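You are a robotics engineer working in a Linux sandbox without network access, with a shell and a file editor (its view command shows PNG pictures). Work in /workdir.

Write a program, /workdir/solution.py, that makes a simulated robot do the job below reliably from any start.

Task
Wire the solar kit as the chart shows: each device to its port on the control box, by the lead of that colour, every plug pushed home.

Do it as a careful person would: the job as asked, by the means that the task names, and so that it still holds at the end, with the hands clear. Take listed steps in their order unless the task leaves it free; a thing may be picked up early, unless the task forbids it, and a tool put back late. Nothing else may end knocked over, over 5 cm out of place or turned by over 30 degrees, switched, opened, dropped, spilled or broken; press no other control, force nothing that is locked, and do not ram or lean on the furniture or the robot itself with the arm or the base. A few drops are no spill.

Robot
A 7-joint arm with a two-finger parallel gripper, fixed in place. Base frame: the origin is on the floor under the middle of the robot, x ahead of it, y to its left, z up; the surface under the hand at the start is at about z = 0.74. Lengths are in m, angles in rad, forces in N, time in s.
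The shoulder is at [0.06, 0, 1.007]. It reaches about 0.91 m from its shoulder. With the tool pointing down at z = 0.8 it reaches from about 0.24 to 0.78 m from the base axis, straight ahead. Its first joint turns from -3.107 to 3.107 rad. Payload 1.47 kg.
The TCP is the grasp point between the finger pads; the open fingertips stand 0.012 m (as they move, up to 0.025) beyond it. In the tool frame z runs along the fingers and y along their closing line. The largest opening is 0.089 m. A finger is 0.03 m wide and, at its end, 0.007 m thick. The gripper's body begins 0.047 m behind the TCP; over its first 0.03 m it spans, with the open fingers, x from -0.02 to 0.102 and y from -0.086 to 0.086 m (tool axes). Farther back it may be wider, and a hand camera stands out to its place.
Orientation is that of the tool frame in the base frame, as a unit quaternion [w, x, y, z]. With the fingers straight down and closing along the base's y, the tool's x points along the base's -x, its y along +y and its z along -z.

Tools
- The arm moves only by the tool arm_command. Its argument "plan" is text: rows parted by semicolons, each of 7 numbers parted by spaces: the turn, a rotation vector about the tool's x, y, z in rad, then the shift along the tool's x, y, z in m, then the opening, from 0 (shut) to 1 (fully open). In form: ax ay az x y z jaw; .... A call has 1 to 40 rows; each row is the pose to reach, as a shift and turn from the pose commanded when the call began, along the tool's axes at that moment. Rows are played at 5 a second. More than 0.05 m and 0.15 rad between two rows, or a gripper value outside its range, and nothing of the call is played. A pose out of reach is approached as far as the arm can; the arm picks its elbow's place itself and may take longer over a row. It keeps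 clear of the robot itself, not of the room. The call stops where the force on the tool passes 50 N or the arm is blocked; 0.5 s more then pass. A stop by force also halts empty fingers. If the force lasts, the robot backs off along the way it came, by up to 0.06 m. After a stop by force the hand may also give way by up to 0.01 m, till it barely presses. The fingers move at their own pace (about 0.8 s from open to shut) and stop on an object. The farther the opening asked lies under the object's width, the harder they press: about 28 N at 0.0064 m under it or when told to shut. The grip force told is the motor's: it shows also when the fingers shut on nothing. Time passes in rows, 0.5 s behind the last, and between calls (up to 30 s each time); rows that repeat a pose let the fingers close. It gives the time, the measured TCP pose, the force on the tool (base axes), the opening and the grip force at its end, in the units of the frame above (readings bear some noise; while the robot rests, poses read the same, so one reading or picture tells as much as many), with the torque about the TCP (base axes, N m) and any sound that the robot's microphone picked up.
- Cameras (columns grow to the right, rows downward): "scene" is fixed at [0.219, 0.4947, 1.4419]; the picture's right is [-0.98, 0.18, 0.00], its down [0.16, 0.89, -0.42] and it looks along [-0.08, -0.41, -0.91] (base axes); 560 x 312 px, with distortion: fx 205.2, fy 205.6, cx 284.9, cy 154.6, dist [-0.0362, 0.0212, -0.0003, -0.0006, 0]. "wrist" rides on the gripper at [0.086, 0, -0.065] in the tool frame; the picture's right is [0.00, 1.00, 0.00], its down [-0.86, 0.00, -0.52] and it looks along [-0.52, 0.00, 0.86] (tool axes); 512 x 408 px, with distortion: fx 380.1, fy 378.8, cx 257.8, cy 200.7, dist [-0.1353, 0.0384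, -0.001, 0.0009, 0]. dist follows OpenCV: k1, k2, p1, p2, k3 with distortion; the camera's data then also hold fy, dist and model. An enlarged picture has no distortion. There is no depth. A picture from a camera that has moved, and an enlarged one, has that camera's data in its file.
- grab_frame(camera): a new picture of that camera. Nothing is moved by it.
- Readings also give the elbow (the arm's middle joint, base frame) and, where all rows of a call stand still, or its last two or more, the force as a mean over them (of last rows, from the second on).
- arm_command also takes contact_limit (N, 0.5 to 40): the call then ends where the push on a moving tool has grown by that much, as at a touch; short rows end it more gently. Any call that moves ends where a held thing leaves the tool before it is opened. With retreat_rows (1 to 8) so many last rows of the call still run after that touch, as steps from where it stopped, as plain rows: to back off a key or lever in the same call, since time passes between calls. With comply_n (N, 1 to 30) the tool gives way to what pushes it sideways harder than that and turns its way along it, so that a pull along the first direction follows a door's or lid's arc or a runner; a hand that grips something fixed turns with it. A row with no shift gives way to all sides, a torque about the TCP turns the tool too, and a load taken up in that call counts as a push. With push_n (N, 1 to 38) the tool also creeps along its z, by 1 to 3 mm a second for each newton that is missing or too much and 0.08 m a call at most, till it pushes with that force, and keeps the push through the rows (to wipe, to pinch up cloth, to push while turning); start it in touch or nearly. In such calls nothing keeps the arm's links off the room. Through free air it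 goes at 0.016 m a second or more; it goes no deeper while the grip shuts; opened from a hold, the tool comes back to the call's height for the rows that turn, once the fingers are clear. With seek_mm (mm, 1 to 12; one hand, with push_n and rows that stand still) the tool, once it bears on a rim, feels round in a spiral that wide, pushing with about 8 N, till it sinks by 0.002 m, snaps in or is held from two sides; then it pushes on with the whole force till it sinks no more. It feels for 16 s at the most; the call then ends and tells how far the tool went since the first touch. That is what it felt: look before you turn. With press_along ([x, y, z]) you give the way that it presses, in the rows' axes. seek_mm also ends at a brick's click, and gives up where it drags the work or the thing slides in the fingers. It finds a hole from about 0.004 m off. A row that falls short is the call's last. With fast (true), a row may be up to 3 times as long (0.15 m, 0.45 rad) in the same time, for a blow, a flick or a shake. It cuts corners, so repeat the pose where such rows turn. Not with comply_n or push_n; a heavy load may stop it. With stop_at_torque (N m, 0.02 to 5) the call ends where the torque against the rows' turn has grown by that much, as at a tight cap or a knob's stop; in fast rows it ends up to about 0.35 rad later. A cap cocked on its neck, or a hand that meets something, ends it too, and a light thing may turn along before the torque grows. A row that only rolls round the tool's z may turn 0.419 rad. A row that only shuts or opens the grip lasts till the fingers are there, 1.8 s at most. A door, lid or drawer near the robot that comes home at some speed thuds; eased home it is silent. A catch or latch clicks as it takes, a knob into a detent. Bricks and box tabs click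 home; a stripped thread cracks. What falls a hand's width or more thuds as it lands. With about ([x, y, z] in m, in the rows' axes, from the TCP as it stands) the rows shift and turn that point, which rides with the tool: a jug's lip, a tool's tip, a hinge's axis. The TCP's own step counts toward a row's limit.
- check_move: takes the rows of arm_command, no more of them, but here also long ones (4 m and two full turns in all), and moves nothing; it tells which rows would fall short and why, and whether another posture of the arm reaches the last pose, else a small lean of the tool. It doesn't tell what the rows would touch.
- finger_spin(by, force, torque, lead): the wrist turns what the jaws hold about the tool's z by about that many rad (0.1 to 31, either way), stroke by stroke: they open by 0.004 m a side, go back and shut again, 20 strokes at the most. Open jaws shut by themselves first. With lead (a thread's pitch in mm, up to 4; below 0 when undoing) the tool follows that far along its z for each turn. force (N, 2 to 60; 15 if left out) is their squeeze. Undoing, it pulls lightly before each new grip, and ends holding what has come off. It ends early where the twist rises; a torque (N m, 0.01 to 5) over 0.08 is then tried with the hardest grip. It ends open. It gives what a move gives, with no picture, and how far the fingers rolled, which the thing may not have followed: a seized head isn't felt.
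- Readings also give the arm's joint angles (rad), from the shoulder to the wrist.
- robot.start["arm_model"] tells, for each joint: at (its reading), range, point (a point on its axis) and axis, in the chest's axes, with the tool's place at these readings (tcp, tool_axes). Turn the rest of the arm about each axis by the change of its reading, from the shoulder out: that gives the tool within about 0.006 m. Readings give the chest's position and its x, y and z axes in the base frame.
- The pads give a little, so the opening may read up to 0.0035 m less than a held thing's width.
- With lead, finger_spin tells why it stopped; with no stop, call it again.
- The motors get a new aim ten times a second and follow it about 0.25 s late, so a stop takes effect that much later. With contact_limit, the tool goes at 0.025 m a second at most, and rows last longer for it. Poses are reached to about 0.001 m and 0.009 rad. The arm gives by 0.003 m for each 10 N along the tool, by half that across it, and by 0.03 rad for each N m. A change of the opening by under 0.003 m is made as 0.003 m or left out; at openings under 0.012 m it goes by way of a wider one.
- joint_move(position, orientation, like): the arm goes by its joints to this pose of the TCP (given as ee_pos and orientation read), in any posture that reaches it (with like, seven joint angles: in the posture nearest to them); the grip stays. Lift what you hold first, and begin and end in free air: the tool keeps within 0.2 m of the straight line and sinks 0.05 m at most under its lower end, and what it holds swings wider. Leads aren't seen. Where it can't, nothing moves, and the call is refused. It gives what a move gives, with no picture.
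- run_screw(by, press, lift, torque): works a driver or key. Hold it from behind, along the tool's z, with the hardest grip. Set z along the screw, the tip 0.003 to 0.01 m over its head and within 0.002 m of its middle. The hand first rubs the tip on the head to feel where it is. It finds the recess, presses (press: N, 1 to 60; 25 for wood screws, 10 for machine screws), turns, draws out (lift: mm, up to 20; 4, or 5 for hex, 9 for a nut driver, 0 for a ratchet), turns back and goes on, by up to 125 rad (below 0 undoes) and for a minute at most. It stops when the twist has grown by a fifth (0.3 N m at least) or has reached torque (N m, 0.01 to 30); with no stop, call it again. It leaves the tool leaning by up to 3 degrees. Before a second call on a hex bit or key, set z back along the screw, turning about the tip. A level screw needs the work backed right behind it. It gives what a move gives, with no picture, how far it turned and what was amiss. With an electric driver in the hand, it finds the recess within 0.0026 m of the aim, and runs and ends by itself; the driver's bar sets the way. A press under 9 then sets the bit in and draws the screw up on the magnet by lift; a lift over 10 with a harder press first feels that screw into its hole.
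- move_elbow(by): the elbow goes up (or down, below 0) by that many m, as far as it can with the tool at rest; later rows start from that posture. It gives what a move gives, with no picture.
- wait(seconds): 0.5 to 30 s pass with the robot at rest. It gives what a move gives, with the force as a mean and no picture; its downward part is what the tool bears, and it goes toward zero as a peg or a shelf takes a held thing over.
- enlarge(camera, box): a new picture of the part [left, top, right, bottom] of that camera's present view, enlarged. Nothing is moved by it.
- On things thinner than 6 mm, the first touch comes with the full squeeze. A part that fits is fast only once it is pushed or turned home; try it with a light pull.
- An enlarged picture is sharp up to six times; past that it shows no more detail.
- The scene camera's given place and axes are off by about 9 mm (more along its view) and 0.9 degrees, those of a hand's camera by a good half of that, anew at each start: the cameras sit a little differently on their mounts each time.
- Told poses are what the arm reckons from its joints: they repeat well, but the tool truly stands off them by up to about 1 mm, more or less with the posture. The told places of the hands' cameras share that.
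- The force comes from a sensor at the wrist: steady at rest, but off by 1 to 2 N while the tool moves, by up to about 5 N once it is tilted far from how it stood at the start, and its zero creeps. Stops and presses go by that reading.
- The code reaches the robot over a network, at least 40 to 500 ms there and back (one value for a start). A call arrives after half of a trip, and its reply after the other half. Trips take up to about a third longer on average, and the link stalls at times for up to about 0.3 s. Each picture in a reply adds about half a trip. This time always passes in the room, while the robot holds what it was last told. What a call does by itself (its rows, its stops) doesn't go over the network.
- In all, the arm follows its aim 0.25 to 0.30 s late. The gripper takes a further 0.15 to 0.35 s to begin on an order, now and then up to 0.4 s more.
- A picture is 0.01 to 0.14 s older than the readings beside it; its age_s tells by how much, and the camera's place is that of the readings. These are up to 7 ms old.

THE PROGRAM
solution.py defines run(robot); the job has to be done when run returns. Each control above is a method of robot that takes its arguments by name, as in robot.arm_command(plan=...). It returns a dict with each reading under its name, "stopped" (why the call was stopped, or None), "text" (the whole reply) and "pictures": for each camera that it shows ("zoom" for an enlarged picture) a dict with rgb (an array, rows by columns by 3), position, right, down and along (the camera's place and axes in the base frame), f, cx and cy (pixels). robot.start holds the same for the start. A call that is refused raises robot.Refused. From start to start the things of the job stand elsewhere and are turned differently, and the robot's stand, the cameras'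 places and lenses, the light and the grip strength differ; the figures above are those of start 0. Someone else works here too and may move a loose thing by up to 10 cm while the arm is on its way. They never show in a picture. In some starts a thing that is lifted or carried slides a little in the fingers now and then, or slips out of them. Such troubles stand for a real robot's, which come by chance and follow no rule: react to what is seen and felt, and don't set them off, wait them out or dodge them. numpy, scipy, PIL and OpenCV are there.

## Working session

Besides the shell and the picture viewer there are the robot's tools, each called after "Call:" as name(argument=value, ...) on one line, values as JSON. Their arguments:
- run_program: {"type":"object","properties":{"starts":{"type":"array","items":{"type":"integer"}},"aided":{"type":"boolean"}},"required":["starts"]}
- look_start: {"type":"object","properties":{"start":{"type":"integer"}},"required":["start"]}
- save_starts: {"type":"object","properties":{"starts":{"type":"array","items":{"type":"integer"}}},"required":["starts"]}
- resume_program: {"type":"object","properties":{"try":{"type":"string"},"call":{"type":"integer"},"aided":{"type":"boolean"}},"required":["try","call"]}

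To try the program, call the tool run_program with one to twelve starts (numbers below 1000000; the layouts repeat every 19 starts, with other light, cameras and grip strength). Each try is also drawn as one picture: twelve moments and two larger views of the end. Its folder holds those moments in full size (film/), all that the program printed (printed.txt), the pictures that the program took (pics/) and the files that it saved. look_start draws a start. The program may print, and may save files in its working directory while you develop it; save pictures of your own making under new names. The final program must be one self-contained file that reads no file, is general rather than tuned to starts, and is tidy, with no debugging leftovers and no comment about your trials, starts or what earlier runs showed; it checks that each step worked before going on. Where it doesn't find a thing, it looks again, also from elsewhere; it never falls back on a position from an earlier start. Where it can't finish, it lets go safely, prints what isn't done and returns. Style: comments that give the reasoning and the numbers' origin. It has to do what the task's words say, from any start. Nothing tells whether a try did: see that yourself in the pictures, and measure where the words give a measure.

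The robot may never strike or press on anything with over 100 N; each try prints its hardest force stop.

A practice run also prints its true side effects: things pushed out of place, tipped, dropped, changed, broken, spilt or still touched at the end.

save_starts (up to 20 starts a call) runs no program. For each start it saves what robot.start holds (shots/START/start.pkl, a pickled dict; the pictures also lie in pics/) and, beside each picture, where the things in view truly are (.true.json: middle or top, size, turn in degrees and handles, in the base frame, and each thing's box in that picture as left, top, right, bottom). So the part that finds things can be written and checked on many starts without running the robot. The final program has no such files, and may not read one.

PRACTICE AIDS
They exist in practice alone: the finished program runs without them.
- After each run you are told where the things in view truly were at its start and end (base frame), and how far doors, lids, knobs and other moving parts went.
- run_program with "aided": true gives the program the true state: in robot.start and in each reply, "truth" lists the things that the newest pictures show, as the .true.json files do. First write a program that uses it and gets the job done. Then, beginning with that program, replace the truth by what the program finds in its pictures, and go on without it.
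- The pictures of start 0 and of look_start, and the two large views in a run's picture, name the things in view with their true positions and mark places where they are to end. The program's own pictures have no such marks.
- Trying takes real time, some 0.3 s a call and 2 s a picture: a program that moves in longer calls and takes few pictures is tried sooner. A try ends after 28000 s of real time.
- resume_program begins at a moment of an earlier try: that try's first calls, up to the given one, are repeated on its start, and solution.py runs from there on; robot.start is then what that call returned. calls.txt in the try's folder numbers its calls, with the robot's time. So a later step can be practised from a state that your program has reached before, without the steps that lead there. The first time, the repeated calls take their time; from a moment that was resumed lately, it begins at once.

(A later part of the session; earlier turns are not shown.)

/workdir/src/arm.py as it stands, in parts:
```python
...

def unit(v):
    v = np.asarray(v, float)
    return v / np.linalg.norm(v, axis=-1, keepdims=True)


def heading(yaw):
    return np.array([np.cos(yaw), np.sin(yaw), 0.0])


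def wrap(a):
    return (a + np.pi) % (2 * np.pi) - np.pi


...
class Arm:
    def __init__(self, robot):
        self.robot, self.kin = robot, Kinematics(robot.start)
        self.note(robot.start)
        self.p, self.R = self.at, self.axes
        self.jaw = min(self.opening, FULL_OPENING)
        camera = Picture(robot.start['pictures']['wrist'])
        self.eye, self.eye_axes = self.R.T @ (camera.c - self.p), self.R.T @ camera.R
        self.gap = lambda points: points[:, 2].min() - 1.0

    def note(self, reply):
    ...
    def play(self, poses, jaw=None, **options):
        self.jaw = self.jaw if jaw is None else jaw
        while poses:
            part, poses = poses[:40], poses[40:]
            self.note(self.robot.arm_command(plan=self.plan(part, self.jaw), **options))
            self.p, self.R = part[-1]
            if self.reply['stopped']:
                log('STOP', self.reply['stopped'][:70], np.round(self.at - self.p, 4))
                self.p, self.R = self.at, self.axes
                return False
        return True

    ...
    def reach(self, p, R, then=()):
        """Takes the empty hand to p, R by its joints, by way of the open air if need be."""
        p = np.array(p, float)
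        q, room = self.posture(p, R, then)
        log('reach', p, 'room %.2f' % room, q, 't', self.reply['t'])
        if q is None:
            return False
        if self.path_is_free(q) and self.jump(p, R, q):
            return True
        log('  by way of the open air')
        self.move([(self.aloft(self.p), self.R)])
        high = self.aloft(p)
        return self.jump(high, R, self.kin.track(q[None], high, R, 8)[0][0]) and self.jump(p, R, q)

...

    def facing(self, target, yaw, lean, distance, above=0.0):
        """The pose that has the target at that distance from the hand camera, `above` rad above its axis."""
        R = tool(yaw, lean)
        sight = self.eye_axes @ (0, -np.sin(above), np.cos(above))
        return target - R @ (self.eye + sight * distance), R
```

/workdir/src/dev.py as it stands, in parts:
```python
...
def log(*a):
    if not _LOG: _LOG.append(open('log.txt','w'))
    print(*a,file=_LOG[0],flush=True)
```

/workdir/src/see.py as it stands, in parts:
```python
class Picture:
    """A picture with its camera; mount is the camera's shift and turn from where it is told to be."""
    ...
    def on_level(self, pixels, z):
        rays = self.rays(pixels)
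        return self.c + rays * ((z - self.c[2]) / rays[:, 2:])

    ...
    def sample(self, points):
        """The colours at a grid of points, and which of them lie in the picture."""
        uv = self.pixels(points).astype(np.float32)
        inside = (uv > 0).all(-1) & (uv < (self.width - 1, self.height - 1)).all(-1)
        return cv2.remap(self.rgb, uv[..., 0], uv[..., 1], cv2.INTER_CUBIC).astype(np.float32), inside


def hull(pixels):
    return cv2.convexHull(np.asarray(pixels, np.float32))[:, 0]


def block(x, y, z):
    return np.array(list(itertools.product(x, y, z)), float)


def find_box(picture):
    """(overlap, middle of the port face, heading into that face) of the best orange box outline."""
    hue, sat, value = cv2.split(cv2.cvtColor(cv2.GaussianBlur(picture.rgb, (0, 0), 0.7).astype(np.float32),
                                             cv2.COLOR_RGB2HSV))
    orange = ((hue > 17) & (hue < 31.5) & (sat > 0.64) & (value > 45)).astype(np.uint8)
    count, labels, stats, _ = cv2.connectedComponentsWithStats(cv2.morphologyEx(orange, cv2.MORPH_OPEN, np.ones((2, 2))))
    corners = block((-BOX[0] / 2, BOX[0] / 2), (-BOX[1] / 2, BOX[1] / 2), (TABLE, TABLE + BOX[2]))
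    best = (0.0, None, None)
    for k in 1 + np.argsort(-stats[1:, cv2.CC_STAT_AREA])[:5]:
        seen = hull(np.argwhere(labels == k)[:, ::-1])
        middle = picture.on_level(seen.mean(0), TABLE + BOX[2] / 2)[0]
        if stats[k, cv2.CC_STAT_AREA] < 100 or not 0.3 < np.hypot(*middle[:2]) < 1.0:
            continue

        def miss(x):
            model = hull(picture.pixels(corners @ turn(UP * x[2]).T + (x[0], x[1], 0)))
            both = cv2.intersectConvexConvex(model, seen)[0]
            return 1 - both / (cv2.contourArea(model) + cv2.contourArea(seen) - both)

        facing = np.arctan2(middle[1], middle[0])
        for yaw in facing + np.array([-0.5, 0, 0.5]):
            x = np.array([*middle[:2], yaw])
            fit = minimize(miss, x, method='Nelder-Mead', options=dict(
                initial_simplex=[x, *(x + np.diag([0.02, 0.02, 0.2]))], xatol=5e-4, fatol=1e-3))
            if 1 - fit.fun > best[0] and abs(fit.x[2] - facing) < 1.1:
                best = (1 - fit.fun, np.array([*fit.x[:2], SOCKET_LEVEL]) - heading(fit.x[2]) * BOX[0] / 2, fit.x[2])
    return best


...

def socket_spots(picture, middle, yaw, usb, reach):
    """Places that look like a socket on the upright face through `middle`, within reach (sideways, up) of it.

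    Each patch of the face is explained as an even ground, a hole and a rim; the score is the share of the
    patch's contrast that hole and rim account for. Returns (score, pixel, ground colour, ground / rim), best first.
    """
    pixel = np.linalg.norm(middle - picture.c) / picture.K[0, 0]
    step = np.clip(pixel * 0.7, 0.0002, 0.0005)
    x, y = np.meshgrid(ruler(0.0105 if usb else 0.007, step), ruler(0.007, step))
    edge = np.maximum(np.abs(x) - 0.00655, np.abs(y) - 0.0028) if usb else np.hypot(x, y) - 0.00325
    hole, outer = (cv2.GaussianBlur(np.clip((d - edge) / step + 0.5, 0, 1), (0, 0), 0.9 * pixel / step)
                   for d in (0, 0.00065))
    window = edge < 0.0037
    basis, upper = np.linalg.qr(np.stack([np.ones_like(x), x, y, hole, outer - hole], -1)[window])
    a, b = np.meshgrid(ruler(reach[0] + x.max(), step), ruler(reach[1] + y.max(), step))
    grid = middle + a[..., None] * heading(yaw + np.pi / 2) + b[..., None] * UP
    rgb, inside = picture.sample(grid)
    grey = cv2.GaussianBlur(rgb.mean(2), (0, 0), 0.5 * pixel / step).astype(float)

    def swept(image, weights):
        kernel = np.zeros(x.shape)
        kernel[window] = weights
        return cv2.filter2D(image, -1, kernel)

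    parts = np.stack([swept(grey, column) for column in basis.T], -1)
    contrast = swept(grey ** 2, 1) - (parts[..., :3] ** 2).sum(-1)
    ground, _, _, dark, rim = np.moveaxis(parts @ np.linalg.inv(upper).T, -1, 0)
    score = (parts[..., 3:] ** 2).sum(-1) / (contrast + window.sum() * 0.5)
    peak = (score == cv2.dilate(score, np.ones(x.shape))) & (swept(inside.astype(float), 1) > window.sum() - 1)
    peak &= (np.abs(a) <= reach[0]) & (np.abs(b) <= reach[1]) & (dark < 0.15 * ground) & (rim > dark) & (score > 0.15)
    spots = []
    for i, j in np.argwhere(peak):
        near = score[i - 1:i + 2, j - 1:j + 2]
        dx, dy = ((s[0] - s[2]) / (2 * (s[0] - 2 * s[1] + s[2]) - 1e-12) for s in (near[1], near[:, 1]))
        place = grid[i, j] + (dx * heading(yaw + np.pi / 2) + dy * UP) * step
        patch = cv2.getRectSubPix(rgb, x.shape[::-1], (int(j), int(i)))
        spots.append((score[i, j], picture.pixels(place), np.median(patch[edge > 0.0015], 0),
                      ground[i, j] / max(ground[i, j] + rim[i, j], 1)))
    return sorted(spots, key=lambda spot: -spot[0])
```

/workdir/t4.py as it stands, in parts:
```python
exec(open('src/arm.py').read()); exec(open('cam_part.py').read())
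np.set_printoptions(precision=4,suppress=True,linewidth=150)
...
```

```bash
cd /workdir && cat > src/head.py <<'EOF'
"""Wires the solar kit: five leads, ten plugs, seen with the hand camera alone once the control box is found."""
import itertools
from dataclasses import dataclass, field

import cv2
import numpy as np
from scipy.ndimage import map_coordinates
from scipy.optimize import least_squares, minimize
from scipy.spatial.transform import Rotation

# The chart, in the order of the box's ports from left to right: lead colour, port, device.
CHART = (('yellow', 'SOLAR', 'solar panel'), ('red', 'LAMP 1', 'round lamp'), ('blue', 'LAMP 2', 'tube lamp'),
         ('green', 'FAN', 'desk fan'), ('white', 'USB', 'radio'))
USB_LEAD = 'white'

# The kit's measures (m), taken from enlarged pictures.
TABLE = 0.74
BOX = (0.11, 0.21, 0.105)           # depth, width, height
PORT_PITCH = 0.038
SOCKET_LEVEL = TABLE + 0.035        # the same on the box and on the devices
DEVICE_TOP = 1.0                    # the solar panel's upper edge, with a margin
HALF_BODY = 0.014                   # a plug's body is 28 mm long
PIN = 0.009
CORD = 0.004
LEAD_LENGTH = 0.47                  # from body to body

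# log(red / green) and log(blue / green) of each lead, less those of the wood: this cancels the colour cast.
TINTS = {'yellow': (0.04, -0.98), 'red': (0.82, 0.07), 'blue': (-0.66, 0.82), 'green': (-0.83, -0.24),
         'white': (-0.14, 0.26)}

# The hand.
FULL_OPENING = 0.089
TIP = 0.025                         # nearly shut fingers end this far beyond the TCP
LEAN = 0.3                          # fingers forward by this much keep the hand off the lamps
MAST = np.array([-0.10, 0.18])      # the pole on the robot's stand, which the elbow has to avoid

UP = np.array([0.0, 0.0, 1.0])


def plug_width(colour):
    return 0.017 if colour == USB_LEAD else 0.013


def plug_height(colour):
    return 0.011 if colour == USB_LEAD else 0.013
EOF
python3 - <<'EOF'
s=open('src/arm.py').read()
s=s[s.index('def unit(v):'):]
s='\n\n'+s
s=s.replace('''def wrap(a):''','''def left_of(yaw):
    return heading(yaw + np.pi / 2)


def bearing(v):
    return np.arctan2(v[..., 1], v[..., 0])


def at_level(p, z):
    return np.array([p[0], p[1], z])


def wrap(a):''')
s=s.replace('''        camera = Picture(robot.start['pictures']['wrist'])
        self.eye, self.eye_axes = self.R.T @ (camera.c - self.p), self.R.T @ camera.R
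        self.gap = lambda points: points[:, 2].min() - 1.0
''','''        self.gap = lambda points: points[:, 2].min() - DEVICE_TOP
''')
s=s.replace("        self.jaw = min(self.opening, FULL_OPENING)\n","        self.jaw = min(self.opening, FULL_OPENING)\n")
s=s.replace("if self.reply['stopped']:\n                log('STOP', self.reply['stopped'][:70], np.round(self.at - self.p, 4))","if self.reply['stopped'] or 'push_n' in options or np.linalg.norm(self.at - self.p) > 0.015:\n                log('    stop:', str(self.reply['stopped'])[:90], self.at - self.p, self.force)")
i=s.index("    def facing(self")
s=s[:i].rstrip()+'\n'
s=s.replace("log('reach', p, 'room %.2f' % room, q, 't', self.reply['t'])","log('    reach', p, 'room %.2f' % room, q, 't', self.reply['t']) if room < 0.1 else None")
s=s.replace("        log('  by way of the open air')\n","")
open('src/arm.py','w').write(s)

s=open('src/see.py').read()
s=s.replace("basis, upper = np.linalg.qr(np.stack([np.ones_like(x), x, y, hole, outer - hole], -1)[window])","basis, upper = np.linalg.qr(np.stack([np.ones_like(x), hole, outer - hole], -1)[window])")
s=s.replace("(parts[..., :3] ** 2).sum(-1)","parts[..., 0] ** 2").replace("ground, _, _, dark, rim =","ground, dark, rim =").replace("(parts[..., 3:] ** 2)","(parts[..., 1:] ** 2)")
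s=s.replace("(dark < 0.15 * ground) & (rim > dark) & (score > 0.15)","(dark < 0.5 * np.maximum(rim, 0)) & (rim > dark) & (score > 0.25)")
s=s.replace("heading(yaw + np.pi / 2)","left_of(yaw)")
s=s.replace('''        spots.append((score[i, j], picture.pixels(place), np.median(patch[edge > 0.0015], 0),
                      ground[i, j] / max(ground[i, j] + rim[i, j], 1)))
    return sorted(spots, key=lambda spot: -spot[0])''','''        spots.append(Spot(score[i, j], picture, picture.pixels(place), usb, np.median(patch[edge > 0.0015], 0),
                          ground[i, j] / max(ground[i, j] + rim[i, j], 1)))
    return sorted(spots, key=lambda spot: -spot.score)''')
s=s.replace('''def socket_spots(''','''@dataclass
class Spot:
    """Something that looks like a socket in a picture."""
    score: float
    picture: Picture
    pixel: np.ndarray
    usb: bool
    ground: np.ndarray          # the colour of the face around it
    shade: float                # the face's brightness over that of the rim, which is the same grey on all sockets

    def place(self, level=SOCKET_LEVEL):
        return self.picture.on_level(self.pixel, level)[0]

    def kind(self):
        """What the face around the socket looks like."""
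        redness = np.log((self.ground[0] + 1) / (self.ground[1] + 1))
        if self.usb:
            return 'brown' if redness > 0.3 and self.shade < 0.8 else None
        return 'teal' if redness < -0.22 else None if redness > 0.35 else 'dark' if self.shade < 0.42 else 'pale'


def socket_spots(''')
s=s.replace(" Returns (score, pixel, ground colour, ground / rim), best first."," The best comes first.")
s+='''

def tint(rgb):
    logs = np.log(np.maximum(rgb, 0) + 4)
    return logs[..., ::2] - logs[..., 1:2], logs.mean(-1)


def share(chroma, light, colour):
    """From 0 to 1: how much of each pixel is this lead. Chroma and light are given relative to the wood."""
    size = np.hypot(*TINTS[colour])
    a, b = np.float32(TINTS[colour] / size)
    along, across = chroma[..., 0] * a + chroma[..., 1] * b, np.abs(chroma[..., 0] * b - chroma[..., 1] * a)
    part = np.clip((along / size - 0.2) / 0.5, 0, 1) * np.clip((0.17 + 0.3 * along - across) / 0.1, 0, 1)
    if colour == 'white':
        return part * np.clip((light - 0.05) / 0.3, 0, 1) * (along < 2 * size)
    return part * np.clip((light + 1.7) / 0.3, 0, 1)


def plug_shape(colour):
    """A plug's body and its strain relief as two convex point sets; x runs towards the pin."""
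    def ring(x, radius):
        angles = np.linspace(0, 2 * np.pi, 20, endpoint=False)
        return np.c_[np.full(20, x), radius * np.cos(angles), radius * np.sin(angles)]

    y, z = plug_width(colour) / 2, plug_height(colour) / 2
    body = (block((-HALF_BODY, HALF_BODY), (-y, y), (-z, z)) if colour == USB_LEAD
            else np.vstack([ring(-HALF_BODY, y), ring(HALF_BODY, y)]))
    return body, np.vstack([ring(-HALF_BODY, 0.004), ring(-HALF_BODY - 0.01, 0.003)])


def fit_plug(picture, colour, wood, pose, spread):
    """Fits a plug's outline to a close picture. pose(x) gives its middle and axes, spread how far x may stray from 0.

    Returns x and the share of the outline's area that disagrees with the picture.
    """
    body, relief = plug_shape(colour)

    def depth(parts, x, pixels):
        middle, axes = pose(x)
        depths = []
        for part in parts:
            corners = hull(picture.pixels(middle + part @ axes.T)).astype(float)
            inward = unit(np.roll(corners, -1, 0) - corners)[:, ::-1] * (-1, 1)
            depths.append((pixels @ inward.T - (corners * inward).sum(1)).min(1))
        return np.max(depths, 0)

    x = np.zeros(len(spread))
    millimetre = 0.001 * picture.K[0, 0] / np.linalg.norm(pose(x)[0] - picture.c)
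    chroma, light = tint(cv2.GaussianBlur(picture.rgb.astype(np.float32), (0, 0), 1.2))
    # Between the fingers or under the hand, a white plug is only about as bright as the open wood.
    seen = share(chroma - wood[:2], light - wood[2] + (0.9 if colour == 'white' else 0.5), colour)
    stride = max(1, int(millimetre / 3))
    grid = np.mgrid[:picture.width:stride, :picture.height:stride].reshape(2, -1).T
    cord = block((-HALF_BODY - 0.008, -0.05), (-0.005, 0.005), (-0.008, 0.004))
    for band, blur in ((5, 0.8), (2, 0.2)):
        pixels = grid[(depth((body, relief), x, grid) > -band * millimetre) & (depth((cord,), x, grid) < 0)]
        if len(pixels) < 50:
            return x, 1.0
        wanted = cv2.GaussianBlur(seen, (0, 0), blur * millimetre)[pixels[:, 1], pixels[:, 0]]

        def drawn(x):
            return 0.5 + 0.5 * np.tanh(depth((body, relief), x, pixels) / (1.4 * blur * millimetre))

        x = least_squares(lambda x: np.r_[(drawn(x) - wanted) * 4 * stride / millimetre, x / spread], x,
                          x_scale=spread, ftol=1e-3, max_nfev=12).x
    return x, np.abs(drawn(x) - wanted).sum() / max(drawn(x).sum(), 1)
'''
open('src/see.py','w').write(s)
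EOF
cat > src/table.py <<'EOF'


@dataclass
class Plug:
    """A plug that lies on the table."""
    colour: str
    middle: np.ndarray
    yaw: float                  # where its pin points
    score: float


class TableMap:
    """The table in front of the devices as seen from above, 1 mm to the cell, with a layer for each lead."""
    STEP, FRONT, RIGHT, SHAPE = 0.001, -0.37, -0.52, (380, 1000)

    def __init__(self, origin, yaw, is_open):
        self.axes = np.array([heading(yaw), left_of(yaw)])
        self.corner = at_level(origin, TABLE + 0.005) + (self.FRONT, self.RIGHT) @ self.axes
        self.cells = self.corner + np.moveaxis(np.indices(self.SHAPE), 0, -1) * self.STEP @ self.axes
        self.open = is_open(self.cells)
        self.range = np.full(self.SHAPE, np.inf)
        self.layers = {colour: np.zeros(self.SHAPE, np.float32) for colour in TINTS}
        self.wood = None

    def paste(self, picture, fingers):
        """Takes over what this picture shows from nearer than those before it; fingers are outlines that hide it."""
        rgb, inside = picture.sample(self.cells)
        hidden = np.zeros((picture.height, picture.width), np.uint8)
        for outline in fingers:
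            cv2.fillConvexPoly(hidden, outline.astype(np.int32), 1)
        uv = picture.pixels(self.cells).astype(np.float32)
        inside &= self.open & (cv2.remap(hidden, uv[..., 0], uv[..., 1], cv2.INTER_NEAREST) == 0)
        if inside.sum() < 1000:
            return
        chroma, light = tint(cv2.GaussianBlur(rgb, (0, 0), 0.7))
        typical = np.median(np.c_[chroma[inside], light[inside]], 0)
        if self.wood is None:
            self.wood = typical
        # The wood's own brightness is taken from the surroundings, since the arm's shadow lies across it.
        ground = cv2.medianBlur(np.uint8(np.where(inside, light, typical[2]) * 45), 71) / np.float32(45)
        distance = np.linalg.norm(self.cells - picture.c, axis=-1)
        better = inside & (distance < self.range + 0.02)
        self.range[better] = distance[better]
        for colour, layer in self.layers.items():
            layer[better] = share(chroma[better] - self.wood[:2], (light - ground)[better], colour)

    def read(self, layer, points):
        index = (points - self.corner) @ self.axes.T / self.STEP
        return map_coordinates(layer, np.moveaxis(index, -1, 0), order=1)

    def others(self, colour):
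        return np.max([layer for name, layer in self.layers.items() if name != colour], 0)

    def plugs(self, colour):
        """The plugs of that colour, best first: a body with a cord behind it and nothing of its colour around it."""
        own, side = self.layers[colour], plug_width(colour) / 2
        covered = np.maximum(own, 0.6 * self.others(colour))
        nose = HALF_BODY + (PIN if colour == USB_LEAD else 0)     # the USB shell is as bright as the body
        body, tail = patch((-0.013, 0.013), side - 0.001), patch((-0.036, -0.015), 0.001)
        around = ((0.5, patch((-0.013, 0.013), side + 0.004, side + 0.0015)),
                  (0.4, patch((nose + 0.002, nose + 0.007), side)),
                  (0.3, patch((-0.023, -0.016), side + 0.001, 0.0055)))

        def score(middle, yaw):
            return (self.read(covered, placed(body, middle, yaw)).mean(-1)
                    + 0.45 * self.read(covered, placed(tail, middle, yaw)).mean(-1)
                    - sum(weight * self.read(own, placed(part, middle, yaw)).mean(-1) for weight, part in around))

        fill = cv2.GaussianBlur(own, (0, 0), 4)[::3, ::3]
        seeds = np.argwhere(fill > 0.52)
        seeds = self.cells[::3, ::3][tuple(seeds[np.argsort(-fill[tuple(seeds.T)])[:300]].T)]
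        yaws = np.linspace(-np.pi, np.pi, 32, endpoint=False)
        scores = np.array([score(seeds, np.full(len(seeds), yaw)) for yaw in yaws])
        found = []
        while scores.size and scores.max() > 0.8 and len(found) < 4:
            k, i = np.unravel_index(scores.argmax(), scores.shape)
            x = np.array([*seeds[i, :2], yaws[k]])
            fit = minimize(lambda x: -score(at_level(x, 0), x[2]), x, method='Nelder-Mead', options=dict(
                initial_simplex=[x, *(x + np.diag([0.002, 0.002, 0.08]))], xatol=1e-3, fatol=1e-3))
            plug = Plug(colour, at_level(fit.x, TABLE + plug_height(colour) / 2), wrap(fit.x[2]), -fit.fun)
            scores[:, i] = 0
            scores[:, (np.abs((seeds - plug.middle) @ heading(plug.yaw)) < 0.026)
                   & (np.abs((seeds - plug.middle) @ left_of(plug.yaw)) < side + 0.002)] = 0
            found.append(plug)
        return sorted((plug for plug in found if plug.score > 0.95), key=lambda plug: -plug.score)

    def trace(self, colour, point, yaw, length):
        """Follows a cord from a point on, also under other cords. Returns its points, 4 mm apart."""
        ridge = cv2.GaussianBlur(self.layers[colour], (0, 0), 1.5)
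        ridge = np.maximum(ridge, 0.35 * cv2.GaussianBlur(self.others(colour), (0, 0), 1.5))
        # Arcs 24 mm long, which may set off a little askew; a cord bends no tighter than a radius of 13 mm.
        askew, bend = (a.ravel() for a in np.meshgrid(np.linspace(-0.3, 0.3, 7), np.linspace(-0.3, 0.3, 13)))
        turns = askew[:, None] + bend[:, None] * np.arange(0.5, 6)
        points = [np.array(point)]
        while len(points) * CORD < length:
            steps = CORD * np.stack([np.cos(yaw + turns), np.sin(yaw + turns), 0 * turns], -1)
            value = self.read(ridge, points[-1] + steps.cumsum(1)).mean(1) - 0.15 * np.abs(askew) - 0.2 * np.abs(bend)
            k = value.argmax()
            if value[k] < 0.22:
                break
            points.append(points[-1] + steps[k, 0])
            yaw += askew[k] + bend[k]
        return np.array(points)


def patch(along, outer, inner=0.0):
    """Points 2 mm apart or less that fill a strip on either side of the x axis."""
    x = np.linspace(*along, int((along[1] - along[0]) / 0.002) + 2)
    y = np.linspace(inner, outer, int((outer - inner) / 0.002) + 2)
    return block(x, np.unique(np.r_[-y, y]), (0,))


def placed(points, middle, yaw):
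    """Points given along and across a heading, for one place or for many."""
    cos, sin = np.cos(yaw)[..., None], np.sin(yaw)[..., None]
    x, y = points[:, 0], points[:, 1]
    return np.asarray(middle)[..., None, :] + np.stack([x * cos - y * sin, x * sin + y * cos, 0 * x * cos], -1)
EOF
cat > t11.py <<'EOF'
for f in ('head','dev','arm','see','table'): exec(open(f'src/{f}.py').read())
import json
out=[]
COL={'yellow':(255,220,0),'red':(255,40,40),'blue':(60,100,255),'green':(0,220,60),'white':(255,255,255)}
for s in (0,1,3,6):
    D=pickle.load(open(f'runs/013_start{s}/shots.pkl','rb')); c,yaw=D['c'],D['yaw']
    t0=time.time(); M=TableMap(c,yaw,lambda P:(P-c)@heading(yaw)<0)
    for nm,d in D['shots']:
        if nm=='table': M.paste(Picture(d),[])
    t1=time.time()
    im=np.clip(sum(M.layers[k][...,None]*np.array(COL[k]) for k in COL)*0.7,0,255).astype(np.uint8)
    px=lambda P:tuple(int(x) for x in ((P-M.corner)@M.axes.T/M.STEP)[::-1])
    sc=[]
    for k in COL:
        for p in M.plugs(k):
            sc.append('%s%.2f'%(k[0],p.score)); cv2.arrowedLine(im,px(p.middle),px(p.middle+heading(p.yaw)*0.03),(255,0,255),1)
            for q in M.trace(k,p.middle-heading(p.yaw)*0.024,p.yaw+np.pi,0.22): cv2.circle(im,px(q),0,(0,255,255),-1)
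    print(s,sc,round(t1-t0,2),round(time.time()-t1,2),M.wood)
    out.append(im[::-1,::-1])
cv2.imwrite('v/a.png',np.vstack([np.hstack(out[:2]),np.hstack(out[2:])])[:,:,::-1])
for s in (0,1,2,3,5,6):
    D=pickle.load(open(f'runs/013_start{s}/shots.pkl','rb')); c,yaw=D['c'],D['yaw']; n=heading(yaw); l=left_of(yaw); res=[]
    for (nm,d),v in zip([x for x in D['shots'] if x[0]=='row'],(-0.36,-0.2,0,0.22)):
        if v==0: continue
        for usb in (False,True):
            for du in (-0.06,-0.02,0.02,0.06):
                res+=socket_spots(Picture(d),c+l*v+n*du,yaw,usb,(0.14,0.02))
    res=[r for r in sorted(res,key=lambda r:-r.score) if abs((r.place()-c)@l)>0.11]
    print(s,' || '.join(k+' '+' '.join('%.2f@%.2f'%(r.score,(r.place()-c)@l) for r in [r for r in res if r.kind()==k][:(5 if k=='pale' else 3)]) for k in ('brown','teal','dark','pale')))
EOF
python3 t11.py
```

```text
0 ['y1.29', 'y1.24', 'r1.42', 'r1.42', 'b1.39', 'b1.39', 'g1.36', 'g1.35', 'w1.43', 'w1.43', 'w0.99', 'w0.97'] 0.55 0.79 [ 0.1288 -0.3574  4.5899]
1 ['y1.27', 'y1.27', 'r1.41', 'r1.38', 'b1.38', 'b1.38', 'g1.36', 'g1.31', 'w1.44', 'w1.43', 'w0.96'] 0.45 0.79 [ 0.1861 -0.4179  4.6294]
3 ['y1.33', 'y1.30', 'r1.42', 'r1.42', 'b1.40', 'b1.38', 'g1.35', 'g1.35', 'w1.43', 'w1.42'] 0.45 0.71 [ 0.1882 -0.3857  4.6472]
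6 ['y1.27', 'y1.27', 'r1.41', 'r1.40', 'b1.34', 'b1.32', 'g1.33', 'g1.31', 'w1.43', 'w1.41'] 0.47 0.77 [ 0.1083 -0.3055  4.5223]
0 brown 0.78@-0.40 || teal 0.94@-0.27 0.91@-0.28 0.90@-0.28 || dark 0.77@0.29 || pale 0.97@-0.17 0.94@0.17 0.38@-0.15 0.36@0.15 0.36@0.22
1 brown 0.73@-0.41 0.46@-0.41 0.42@-0.33 || teal 0.94@-0.28 0.94@-0.28 0.36@0.12 || dark 0.80@0.29 || pale 0.98@0.17 0.95@-0.17 0.48@0.32 0.45@0.29 0.41@-0.45
2 brown 0.48@-0.39 0.42@-0.39 || teal 0.91@-0.27 0.90@-0.26 0.34@-0.22 || dark 0.70@0.29 0.54@0.28 || pale 0.96@-0.16 0.95@0.18 0.90@-0.16 0.40@-0.30 0.40@0.13
3 brown 0.68@-0.41 0.49@-0.41 0.34@-0.38 || teal 0.91@-0.28 0.88@-0.28 0.60@-0.27 || dark 0.74@0.29 || pale 0.98@0.17 0.97@-0.17 0.53@-0.40 0.49@-0.47 0.46@-0.45
5 brown 0.80@-0.41 0.70@-0.41 0.38@-0.41 || teal 0.94@-0.27 0.90@-0.28 0.36@-0.32 || dark 0.78@0.29 || pale 0.96@0.17 0.95@-0.16 0.45@0.15 0.39@-0.22 0.39@0.20
6 brown 0.53@-0.40 0.49@-0.41 || teal 0.84@-0.28 0.84@-0.27 0.37@-0.32 || dark 0.81@0.29 0.37@-0.39 || pale 0.98@0.17 0.96@0.17 0.91@-0.17 0.51@-0.45 0.51@0.18
```

View /workdir/v/a.png

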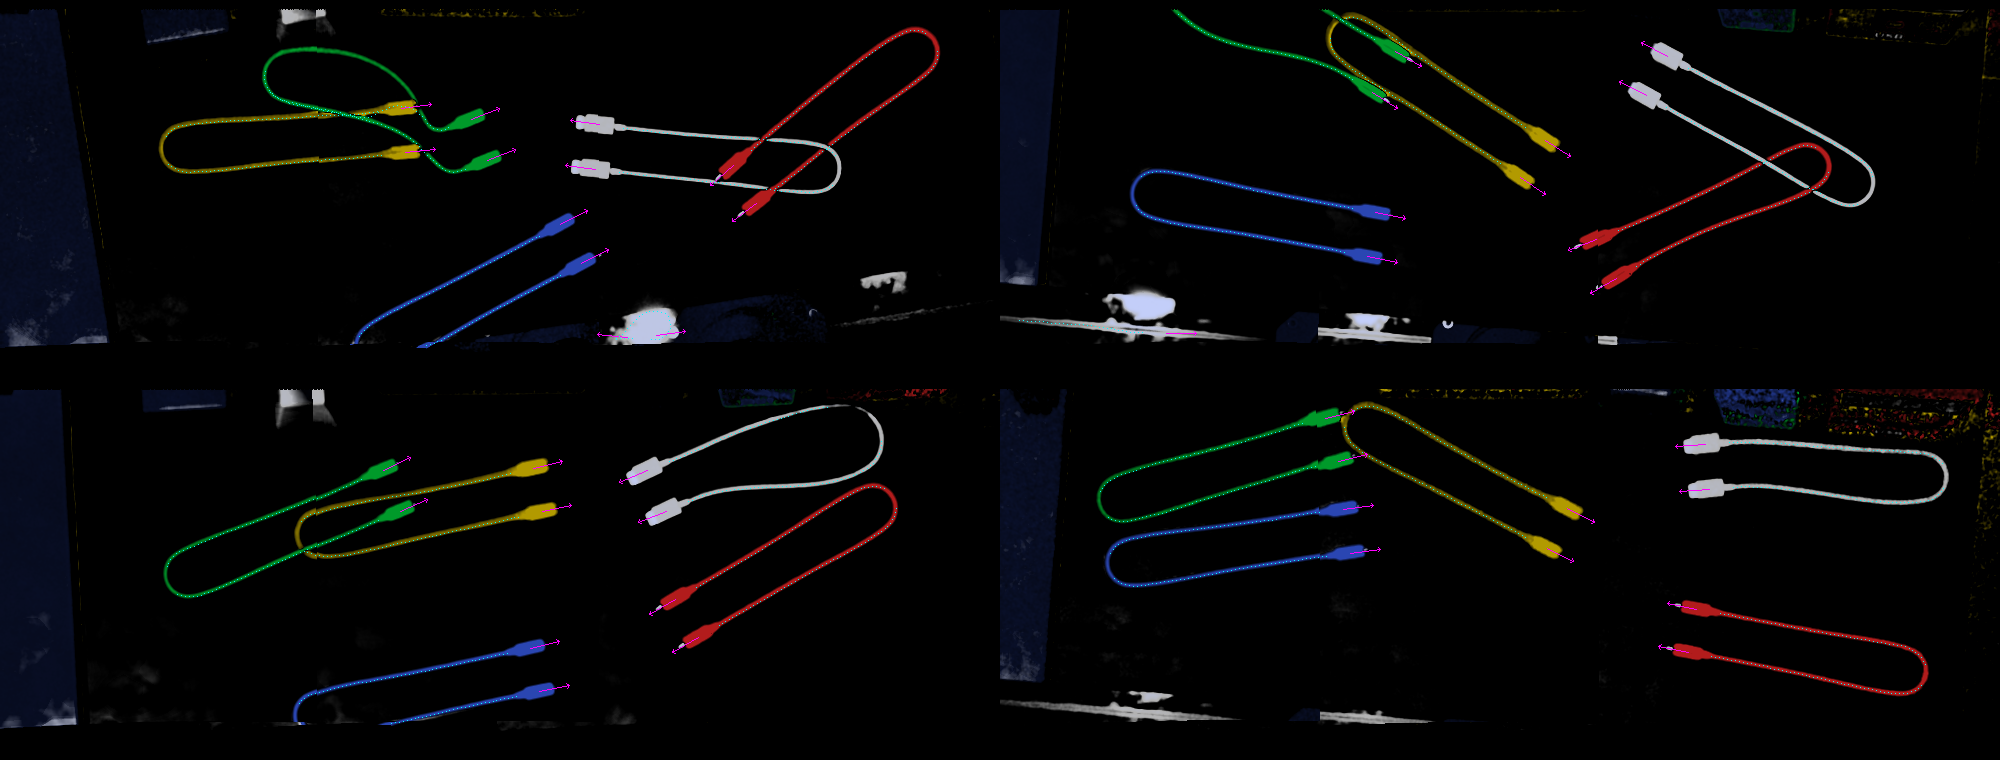

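```bash
cd /workdir && ls . src runs | head -80 && cat src/head.py src/dev.py src/arm.py
```

```text
.:
base.py
cam_part.py
cat_im.py
ex1.py
ex10.py
ex11.py
ex12.py
ex2.py
ex3.py
ex4.py
ex5.py
ex6.py
ex7.py
ex8.py
ex9.py
he0.npy
kin.py
kin_part.py
model0.py
pics
runs
sheet.py
shots
solution.py
src
start0
t1.py
t10.py
t11.py
t2.py
t3.py
t4.py
t5.py
t6.py
t7.py
t8.py
t9.py
v

runs:
002_start1
003_start0
004_start0
005_start0
006_start0
007_start0
008_start0
009_start0
010_start0
011_start0
012_start0
013_start0
013_start1
013_start2
013_start3
013_start5
013_start6
014_start0
015_start10

src:
arm.py
dev.py
head.py
see.py
table.py
"""Wires the solar kit: five leads, ten plugs, seen with the hand camera alone once the control box is found."""
import itertools
from dataclasses import dataclass, field

import cv2
import numpy as np
from scipy.ndimage import map_coordinates
from scipy.optimize import least_squares, minimize
from scipy.spatial.transform import Rotation

# The chart, in the order of the box's ports from left to right: lead colour, port, device.
CHART = (('yellow', 'SOLAR', 'solar panel'), ('red', 'LAMP 1', 'round lamp'), ('blue', 'LAMP 2', 'tube lamp'),
         ('green', 'FAN', 'desk fan'), ('white', 'USB', 'radio'))
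USB_LEAD = 'white'

# The kit's measures (m), taken from enlarged pictures.
TABLE = 0.74
BOX = (0.11, 0.21, 0.105)           # depth, width, height
PORT_PITCH = 0.038
SOCKET_LEVEL = TABLE + 0.035        # the same on the box and on the devices
DEVICE_TOP = 1.0                    # the solar panel's upper edge, with a margin
HALF_BODY = 0.014                   # a plug's body is 28 mm long
PIN = 0.009
CORD = 0.004
LEAD_LENGTH = 0.47                  # from body to body

# log(red / green) and log(blue / green) of each lead, less those of the wood: this cancels the colour cast.
TINTS = {'yellow': (0.04, -0.98), 'red': (0.82, 0.07), 'blue': (-0.66, 0.82), 'green': (-0.83, -0.24),
         'white': (-0.14, 0.26)}

# The hand.
FULL_OPENING = 0.089
TIP = 0.025                         # nearly shut fingers end this far beyond the TCP
LEAN = 0.3                          # fingers forward by this much keep the hand off the lamps
MAST = np.array([-0.10, 0.18])      # the pole on the robot's stand, which the elbow has to avoid

UP = np.array([0.0, 0.0, 1.0])


def plug_width(colour):
    return 0.017 if colour == USB_LEAD else 0.013


def plug_height(colour):
    return 0.011 if colour == USB_LEAD else 0.013
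import pickle, time
np.set_printoptions(precision=4,suppress=True,linewidth=170)
_LOG=[]
def log(*a):
    if not _LOG: _LOG.append(open('log.txt','w'))
    print(*a,file=_LOG[0],flush=True)


def unit(v):
    v = np.asarray(v, float)
    return v / np.linalg.norm(v, axis=-1, keepdims=True)


def heading(yaw):
    return np.array([np.cos(yaw), np.sin(yaw), 0.0])


def left_of(yaw):
    return heading(yaw + np.pi / 2)


def bearing(v):
    return np.arctan2(v[..., 1], v[..., 0])


def at_level(p, z):
    return np.array([p[0], p[1], z])


def wrap(a):
    return (a + np.pi) % (2 * np.pi) - np.pi


def turn(rotvec):
    return Rotation.from_rotvec(rotvec).as_matrix()


def turn_of(R):
    return Rotation.from_matrix(R).as_rotvec()


def from_quat(q):
    return Rotation.from_quat([q[1], q[2], q[3], q[0]]).as_matrix()


def tool(yaw, lean=0.0, roll=0.0):
    return Rotation.from_euler('ZXY', [yaw, roll, -lean]).as_matrix() @ np.diag([-1.0, 1.0, -1.0])


class Kinematics:
    def __init__(self, start):
        m = start['arm_model']
        chest, axes = np.array(start['chest position']), np.array(start['chest axes']).T
        self.at, self.limits = np.array(m['at']), np.array(m['range'])
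        self.points = np.array(m['point']) @ axes.T + chest
        self.axes = unit(np.array(m['axis']) @ axes.T)
        self.tcp = axes @ m['tcp'] + chest
        self.tool = Rotation.from_matrix(axes @ np.array(m['tool_axes']).T).as_matrix()
        self.cross = np.array([np.cross(np.eye(3), a) for a in self.axes])

    def chain(self, Q):
        n = len(Q)
        R, t = np.tile(np.eye(3), (n, 1, 1)), np.zeros((n, 3))
        points, axes = np.empty((n, 7, 3)), np.empty((n, 7, 3))
        for i, K in enumerate(self.cross):
            points[:, i], axes[:, i] = R @ self.points[i] + t, R @ self.axes[i]
            a = (Q[:, i] - self.at[i])[:, None, None]
            R = R @ (np.eye(3) + np.sin(a) * K + (1 - np.cos(a)) * (K @ K))
            t = points[:, i] - R @ self.points[i]
        p = R @ self.tcp + t
        J = np.concatenate([np.cross(axes, p[:, None] - points), axes], 2).transpose(0, 2, 1)
        return p, R @ self.tool, J, points

    def track(self, Q, p, R, steps):
        for k in range(steps + 1):
            now, Rn, J, points = self.chain(Q)
            e = np.c_[p - now, turn_of(R @ Rn.transpose(0, 2, 1))]
            if k == steps:
                return Q, np.abs(e).max(1) < 2e-3, points
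            Jt = J.transpose(0, 2, 1)
            d = (Jt @ np.linalg.solve(J @ Jt + 2e-5 * np.eye(6), e[..., None]))[..., 0]
            Q = Q + d / np.maximum(1, np.abs(d).max(1, keepdims=True) / 0.4)

    def room(self, Q, points):
        joints = np.minimum(Q - self.limits[:, 0], self.limits[:, 1] - Q).min(1)
        elbow = points[:, 3]
        mast = np.linalg.norm(elbow[:, :2] - MAST, axis=1)
        return np.minimum.reduce([joints, (elbow[:, 2] - 1.06) * 4, (mast - 0.13) * 6, (Q[:, 3] - 0.55),
                                  np.full(len(Q), 0.4)])

    def postures(self, p, R):
        az = np.arctan2(p[1], p[0] - 0.06)
        seeds = np.array([[az + a, b, -a, 2.2, 0, 0.7, 0] for a in np.arange(-2.5, 2.6, 0.5)
                          for b in (-0.9, -0.5, -0.2, 0.2, 0.5, 0.9)])
        seeds[:, 6] = wrap(az - np.arctan2(R[1, 0], R[0, 0]))
        Q, ok, _ = self.track(seeds, p, R, 25)
        Q = Q[ok]
        if not len(Q):
            return Q
        null = np.linalg.svd(self.chain(Q)[2])[2][:, -1]
        Q = np.vstack([Q + s * null for s in (-0.4, -0.2, 0, 0.2, 0.4)])
        Q, ok, points = self.track(Q, p, R, 4)
        Q[:, ::2] = wrap(Q[:, ::2])
        Q = Q[ok & (self.room(Q, points) > 0.02) & (np.abs(Q[:, 4]) < 1.9)]
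        return Q[np.unique(np.round(Q / 0.15), axis=0, return_index=True)[1]]

    def follow(self, Q, poses):
        room = np.full(len(Q), np.inf)
        for p, R in poses:
            Q, ok, points = self.track(Q, p, R, 2)
            room = np.minimum(room, np.where(ok, self.room(Q, points), -1))
        return Q, room


def between(p, R, way, step=0.04, swing=0.13):
    out = []
    for p1, R1 in way:
        rv = turn_of(R.T @ R1)
        n = max(1, int(np.ceil(max(np.linalg.norm(p1 - p) / step, np.linalg.norm(rv) / swing))))
        out += [(p + (p1 - p) * k / n, R @ turn(rv * k / n)) for k in range(1, n + 1)]
        p, R = p1, R1
    return out


def hand_points(p, R, jaw):
    """Corners of the hand's outline: fingertips, finger roots, knuckles, body, camera and the block opposite it."""
    parts = [((-0.015, 0.015), jaw / 2 + 0.007, (0.025,)), ((-0.016, 0.016), jaw / 2 + 0.014, (0.013,)),
             ((-0.007, 0.007), jaw / 2 + 0.051, (-0.043,)), ((-0.02, 0.033), 0.051, (-0.047,)),
             ((-0.037, 0.037), 0.047, (-0.15,)), ((0.085, 0.112), 0.013, (-0.065, -0.095)),
             ((-0.056,), 0.02, (-0.079, -0.117))]
    return np.vstack([block(x, (-y, y), z) for x, y, z in parts]) @ R.T + p


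class Arm:
    def __init__(self, robot):
        self.robot, self.kin = robot, Kinematics(robot.start)
        self.note(robot.start)
        self.p, self.R = self.at, self.axes
        self.jaw = min(self.opening, FULL_OPENING)
        self.gap = lambda points: points[:, 2].min() - DEVICE_TOP

    def note(self, reply):
        self.reply = reply
        self.at, self.axes = np.array(reply['ee_pos']), from_quat(reply['orientation'])
        self.q, self.opening = np.array(reply['joint angles']), reply['opening']
        self.force = np.array(reply['ft_force'])

    def plan(self, poses, jaw):
        return '; '.join(' '.join('%.5f' % v for v in (*turn_of(self.R.T @ R), *self.R.T @ (p - self.p),
                                                      jaw / FULL_OPENING)) for p, R in poses)

    def play(self, poses, jaw=None, **options):
        self.jaw = self.jaw if jaw is None else jaw
        while poses:
            part, poses = poses[:40], poses[40:]
            self.note(self.robot.arm_command(plan=self.plan(part, self.jaw), **options))
            self.p, self.R = part[-1]
            if self.reply['stopped'] or 'push_n' in options or np.linalg.norm(self.at - self.p) > 0.015:
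                log('    stop:', str(self.reply['stopped'])[:90], self.at - self.p, self.force)
                self.p, self.R = self.at, self.axes
                return False
        return True

    def move(self, way, jaw=None, step=0.04, **options):
        return self.play(between(self.p, self.R, [(np.array(p, float), R) for p, R in way], step), jaw, **options)

    def grip(self, jaw):
        return self.play([(self.p, self.R)], jaw)

    def jump(self, p, R, q):
        x, y, z, w = Rotation.from_matrix(R).as_quat()
        try:
            self.note(self.robot.joint_move(position=[float(v) for v in p], like=[float(v) for v in q],
                                            orientation=[float(v) for v in (w, x, y, z)]))
        except self.robot.Refused as e:
            log('REFUSED', e)
            return False
        self.p, self.R = np.array(p, float), R
        return True

    def posture(self, p, R, then=()):
        """(joint angles, room) of the posture at p, R from which the way `then` can be followed."""
        Q = self.kin.postures(p, R)
        if not len(Q):
            return None, -1.0
        room = self.kin.follow(Q, [(p, R)] + between(p, R, then))[1]
        k = np.argmax(np.minimum(room, 0.22) * 12 - np.abs(Q - self.q).max(1) * 0.3)
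        return Q[k], room[k]

    def path_is_free(self, q):
        p, R, _, _ = self.kin.chain(np.linspace(self.q, q, 25))
        gaps = np.array([self.gap(hand_points(*pose, self.jaw)) for pose in zip(p, R)])
        return gaps.min() > min(0.03, gaps[0] - 0.004, gaps[-1] - 0.004)

    def reach(self, p, R, then=()):
        """Takes the empty hand to p, R by its joints, by way of the open air if need be."""
        p = np.array(p, float)
        q, room = self.posture(p, R, then)
        log('    reach', p, 'room %.2f' % room, q, 't', self.reply['t']) if room < 0.1 else None
        if q is None:
            return False
        if self.path_is_free(q) and self.jump(p, R, q):
            return True
        self.move([(self.aloft(self.p), self.R)])
        high = self.aloft(p)
        return self.jump(high, R, self.kin.track(q[None], high, R, 8)[0][0]) and self.jump(p, R, q)

    def aloft(self, p):
        return np.r_[unit(p[:2]) * np.clip(np.hypot(*p[:2]), 0.36, 0.45), max(p[2], 1.1)]
```

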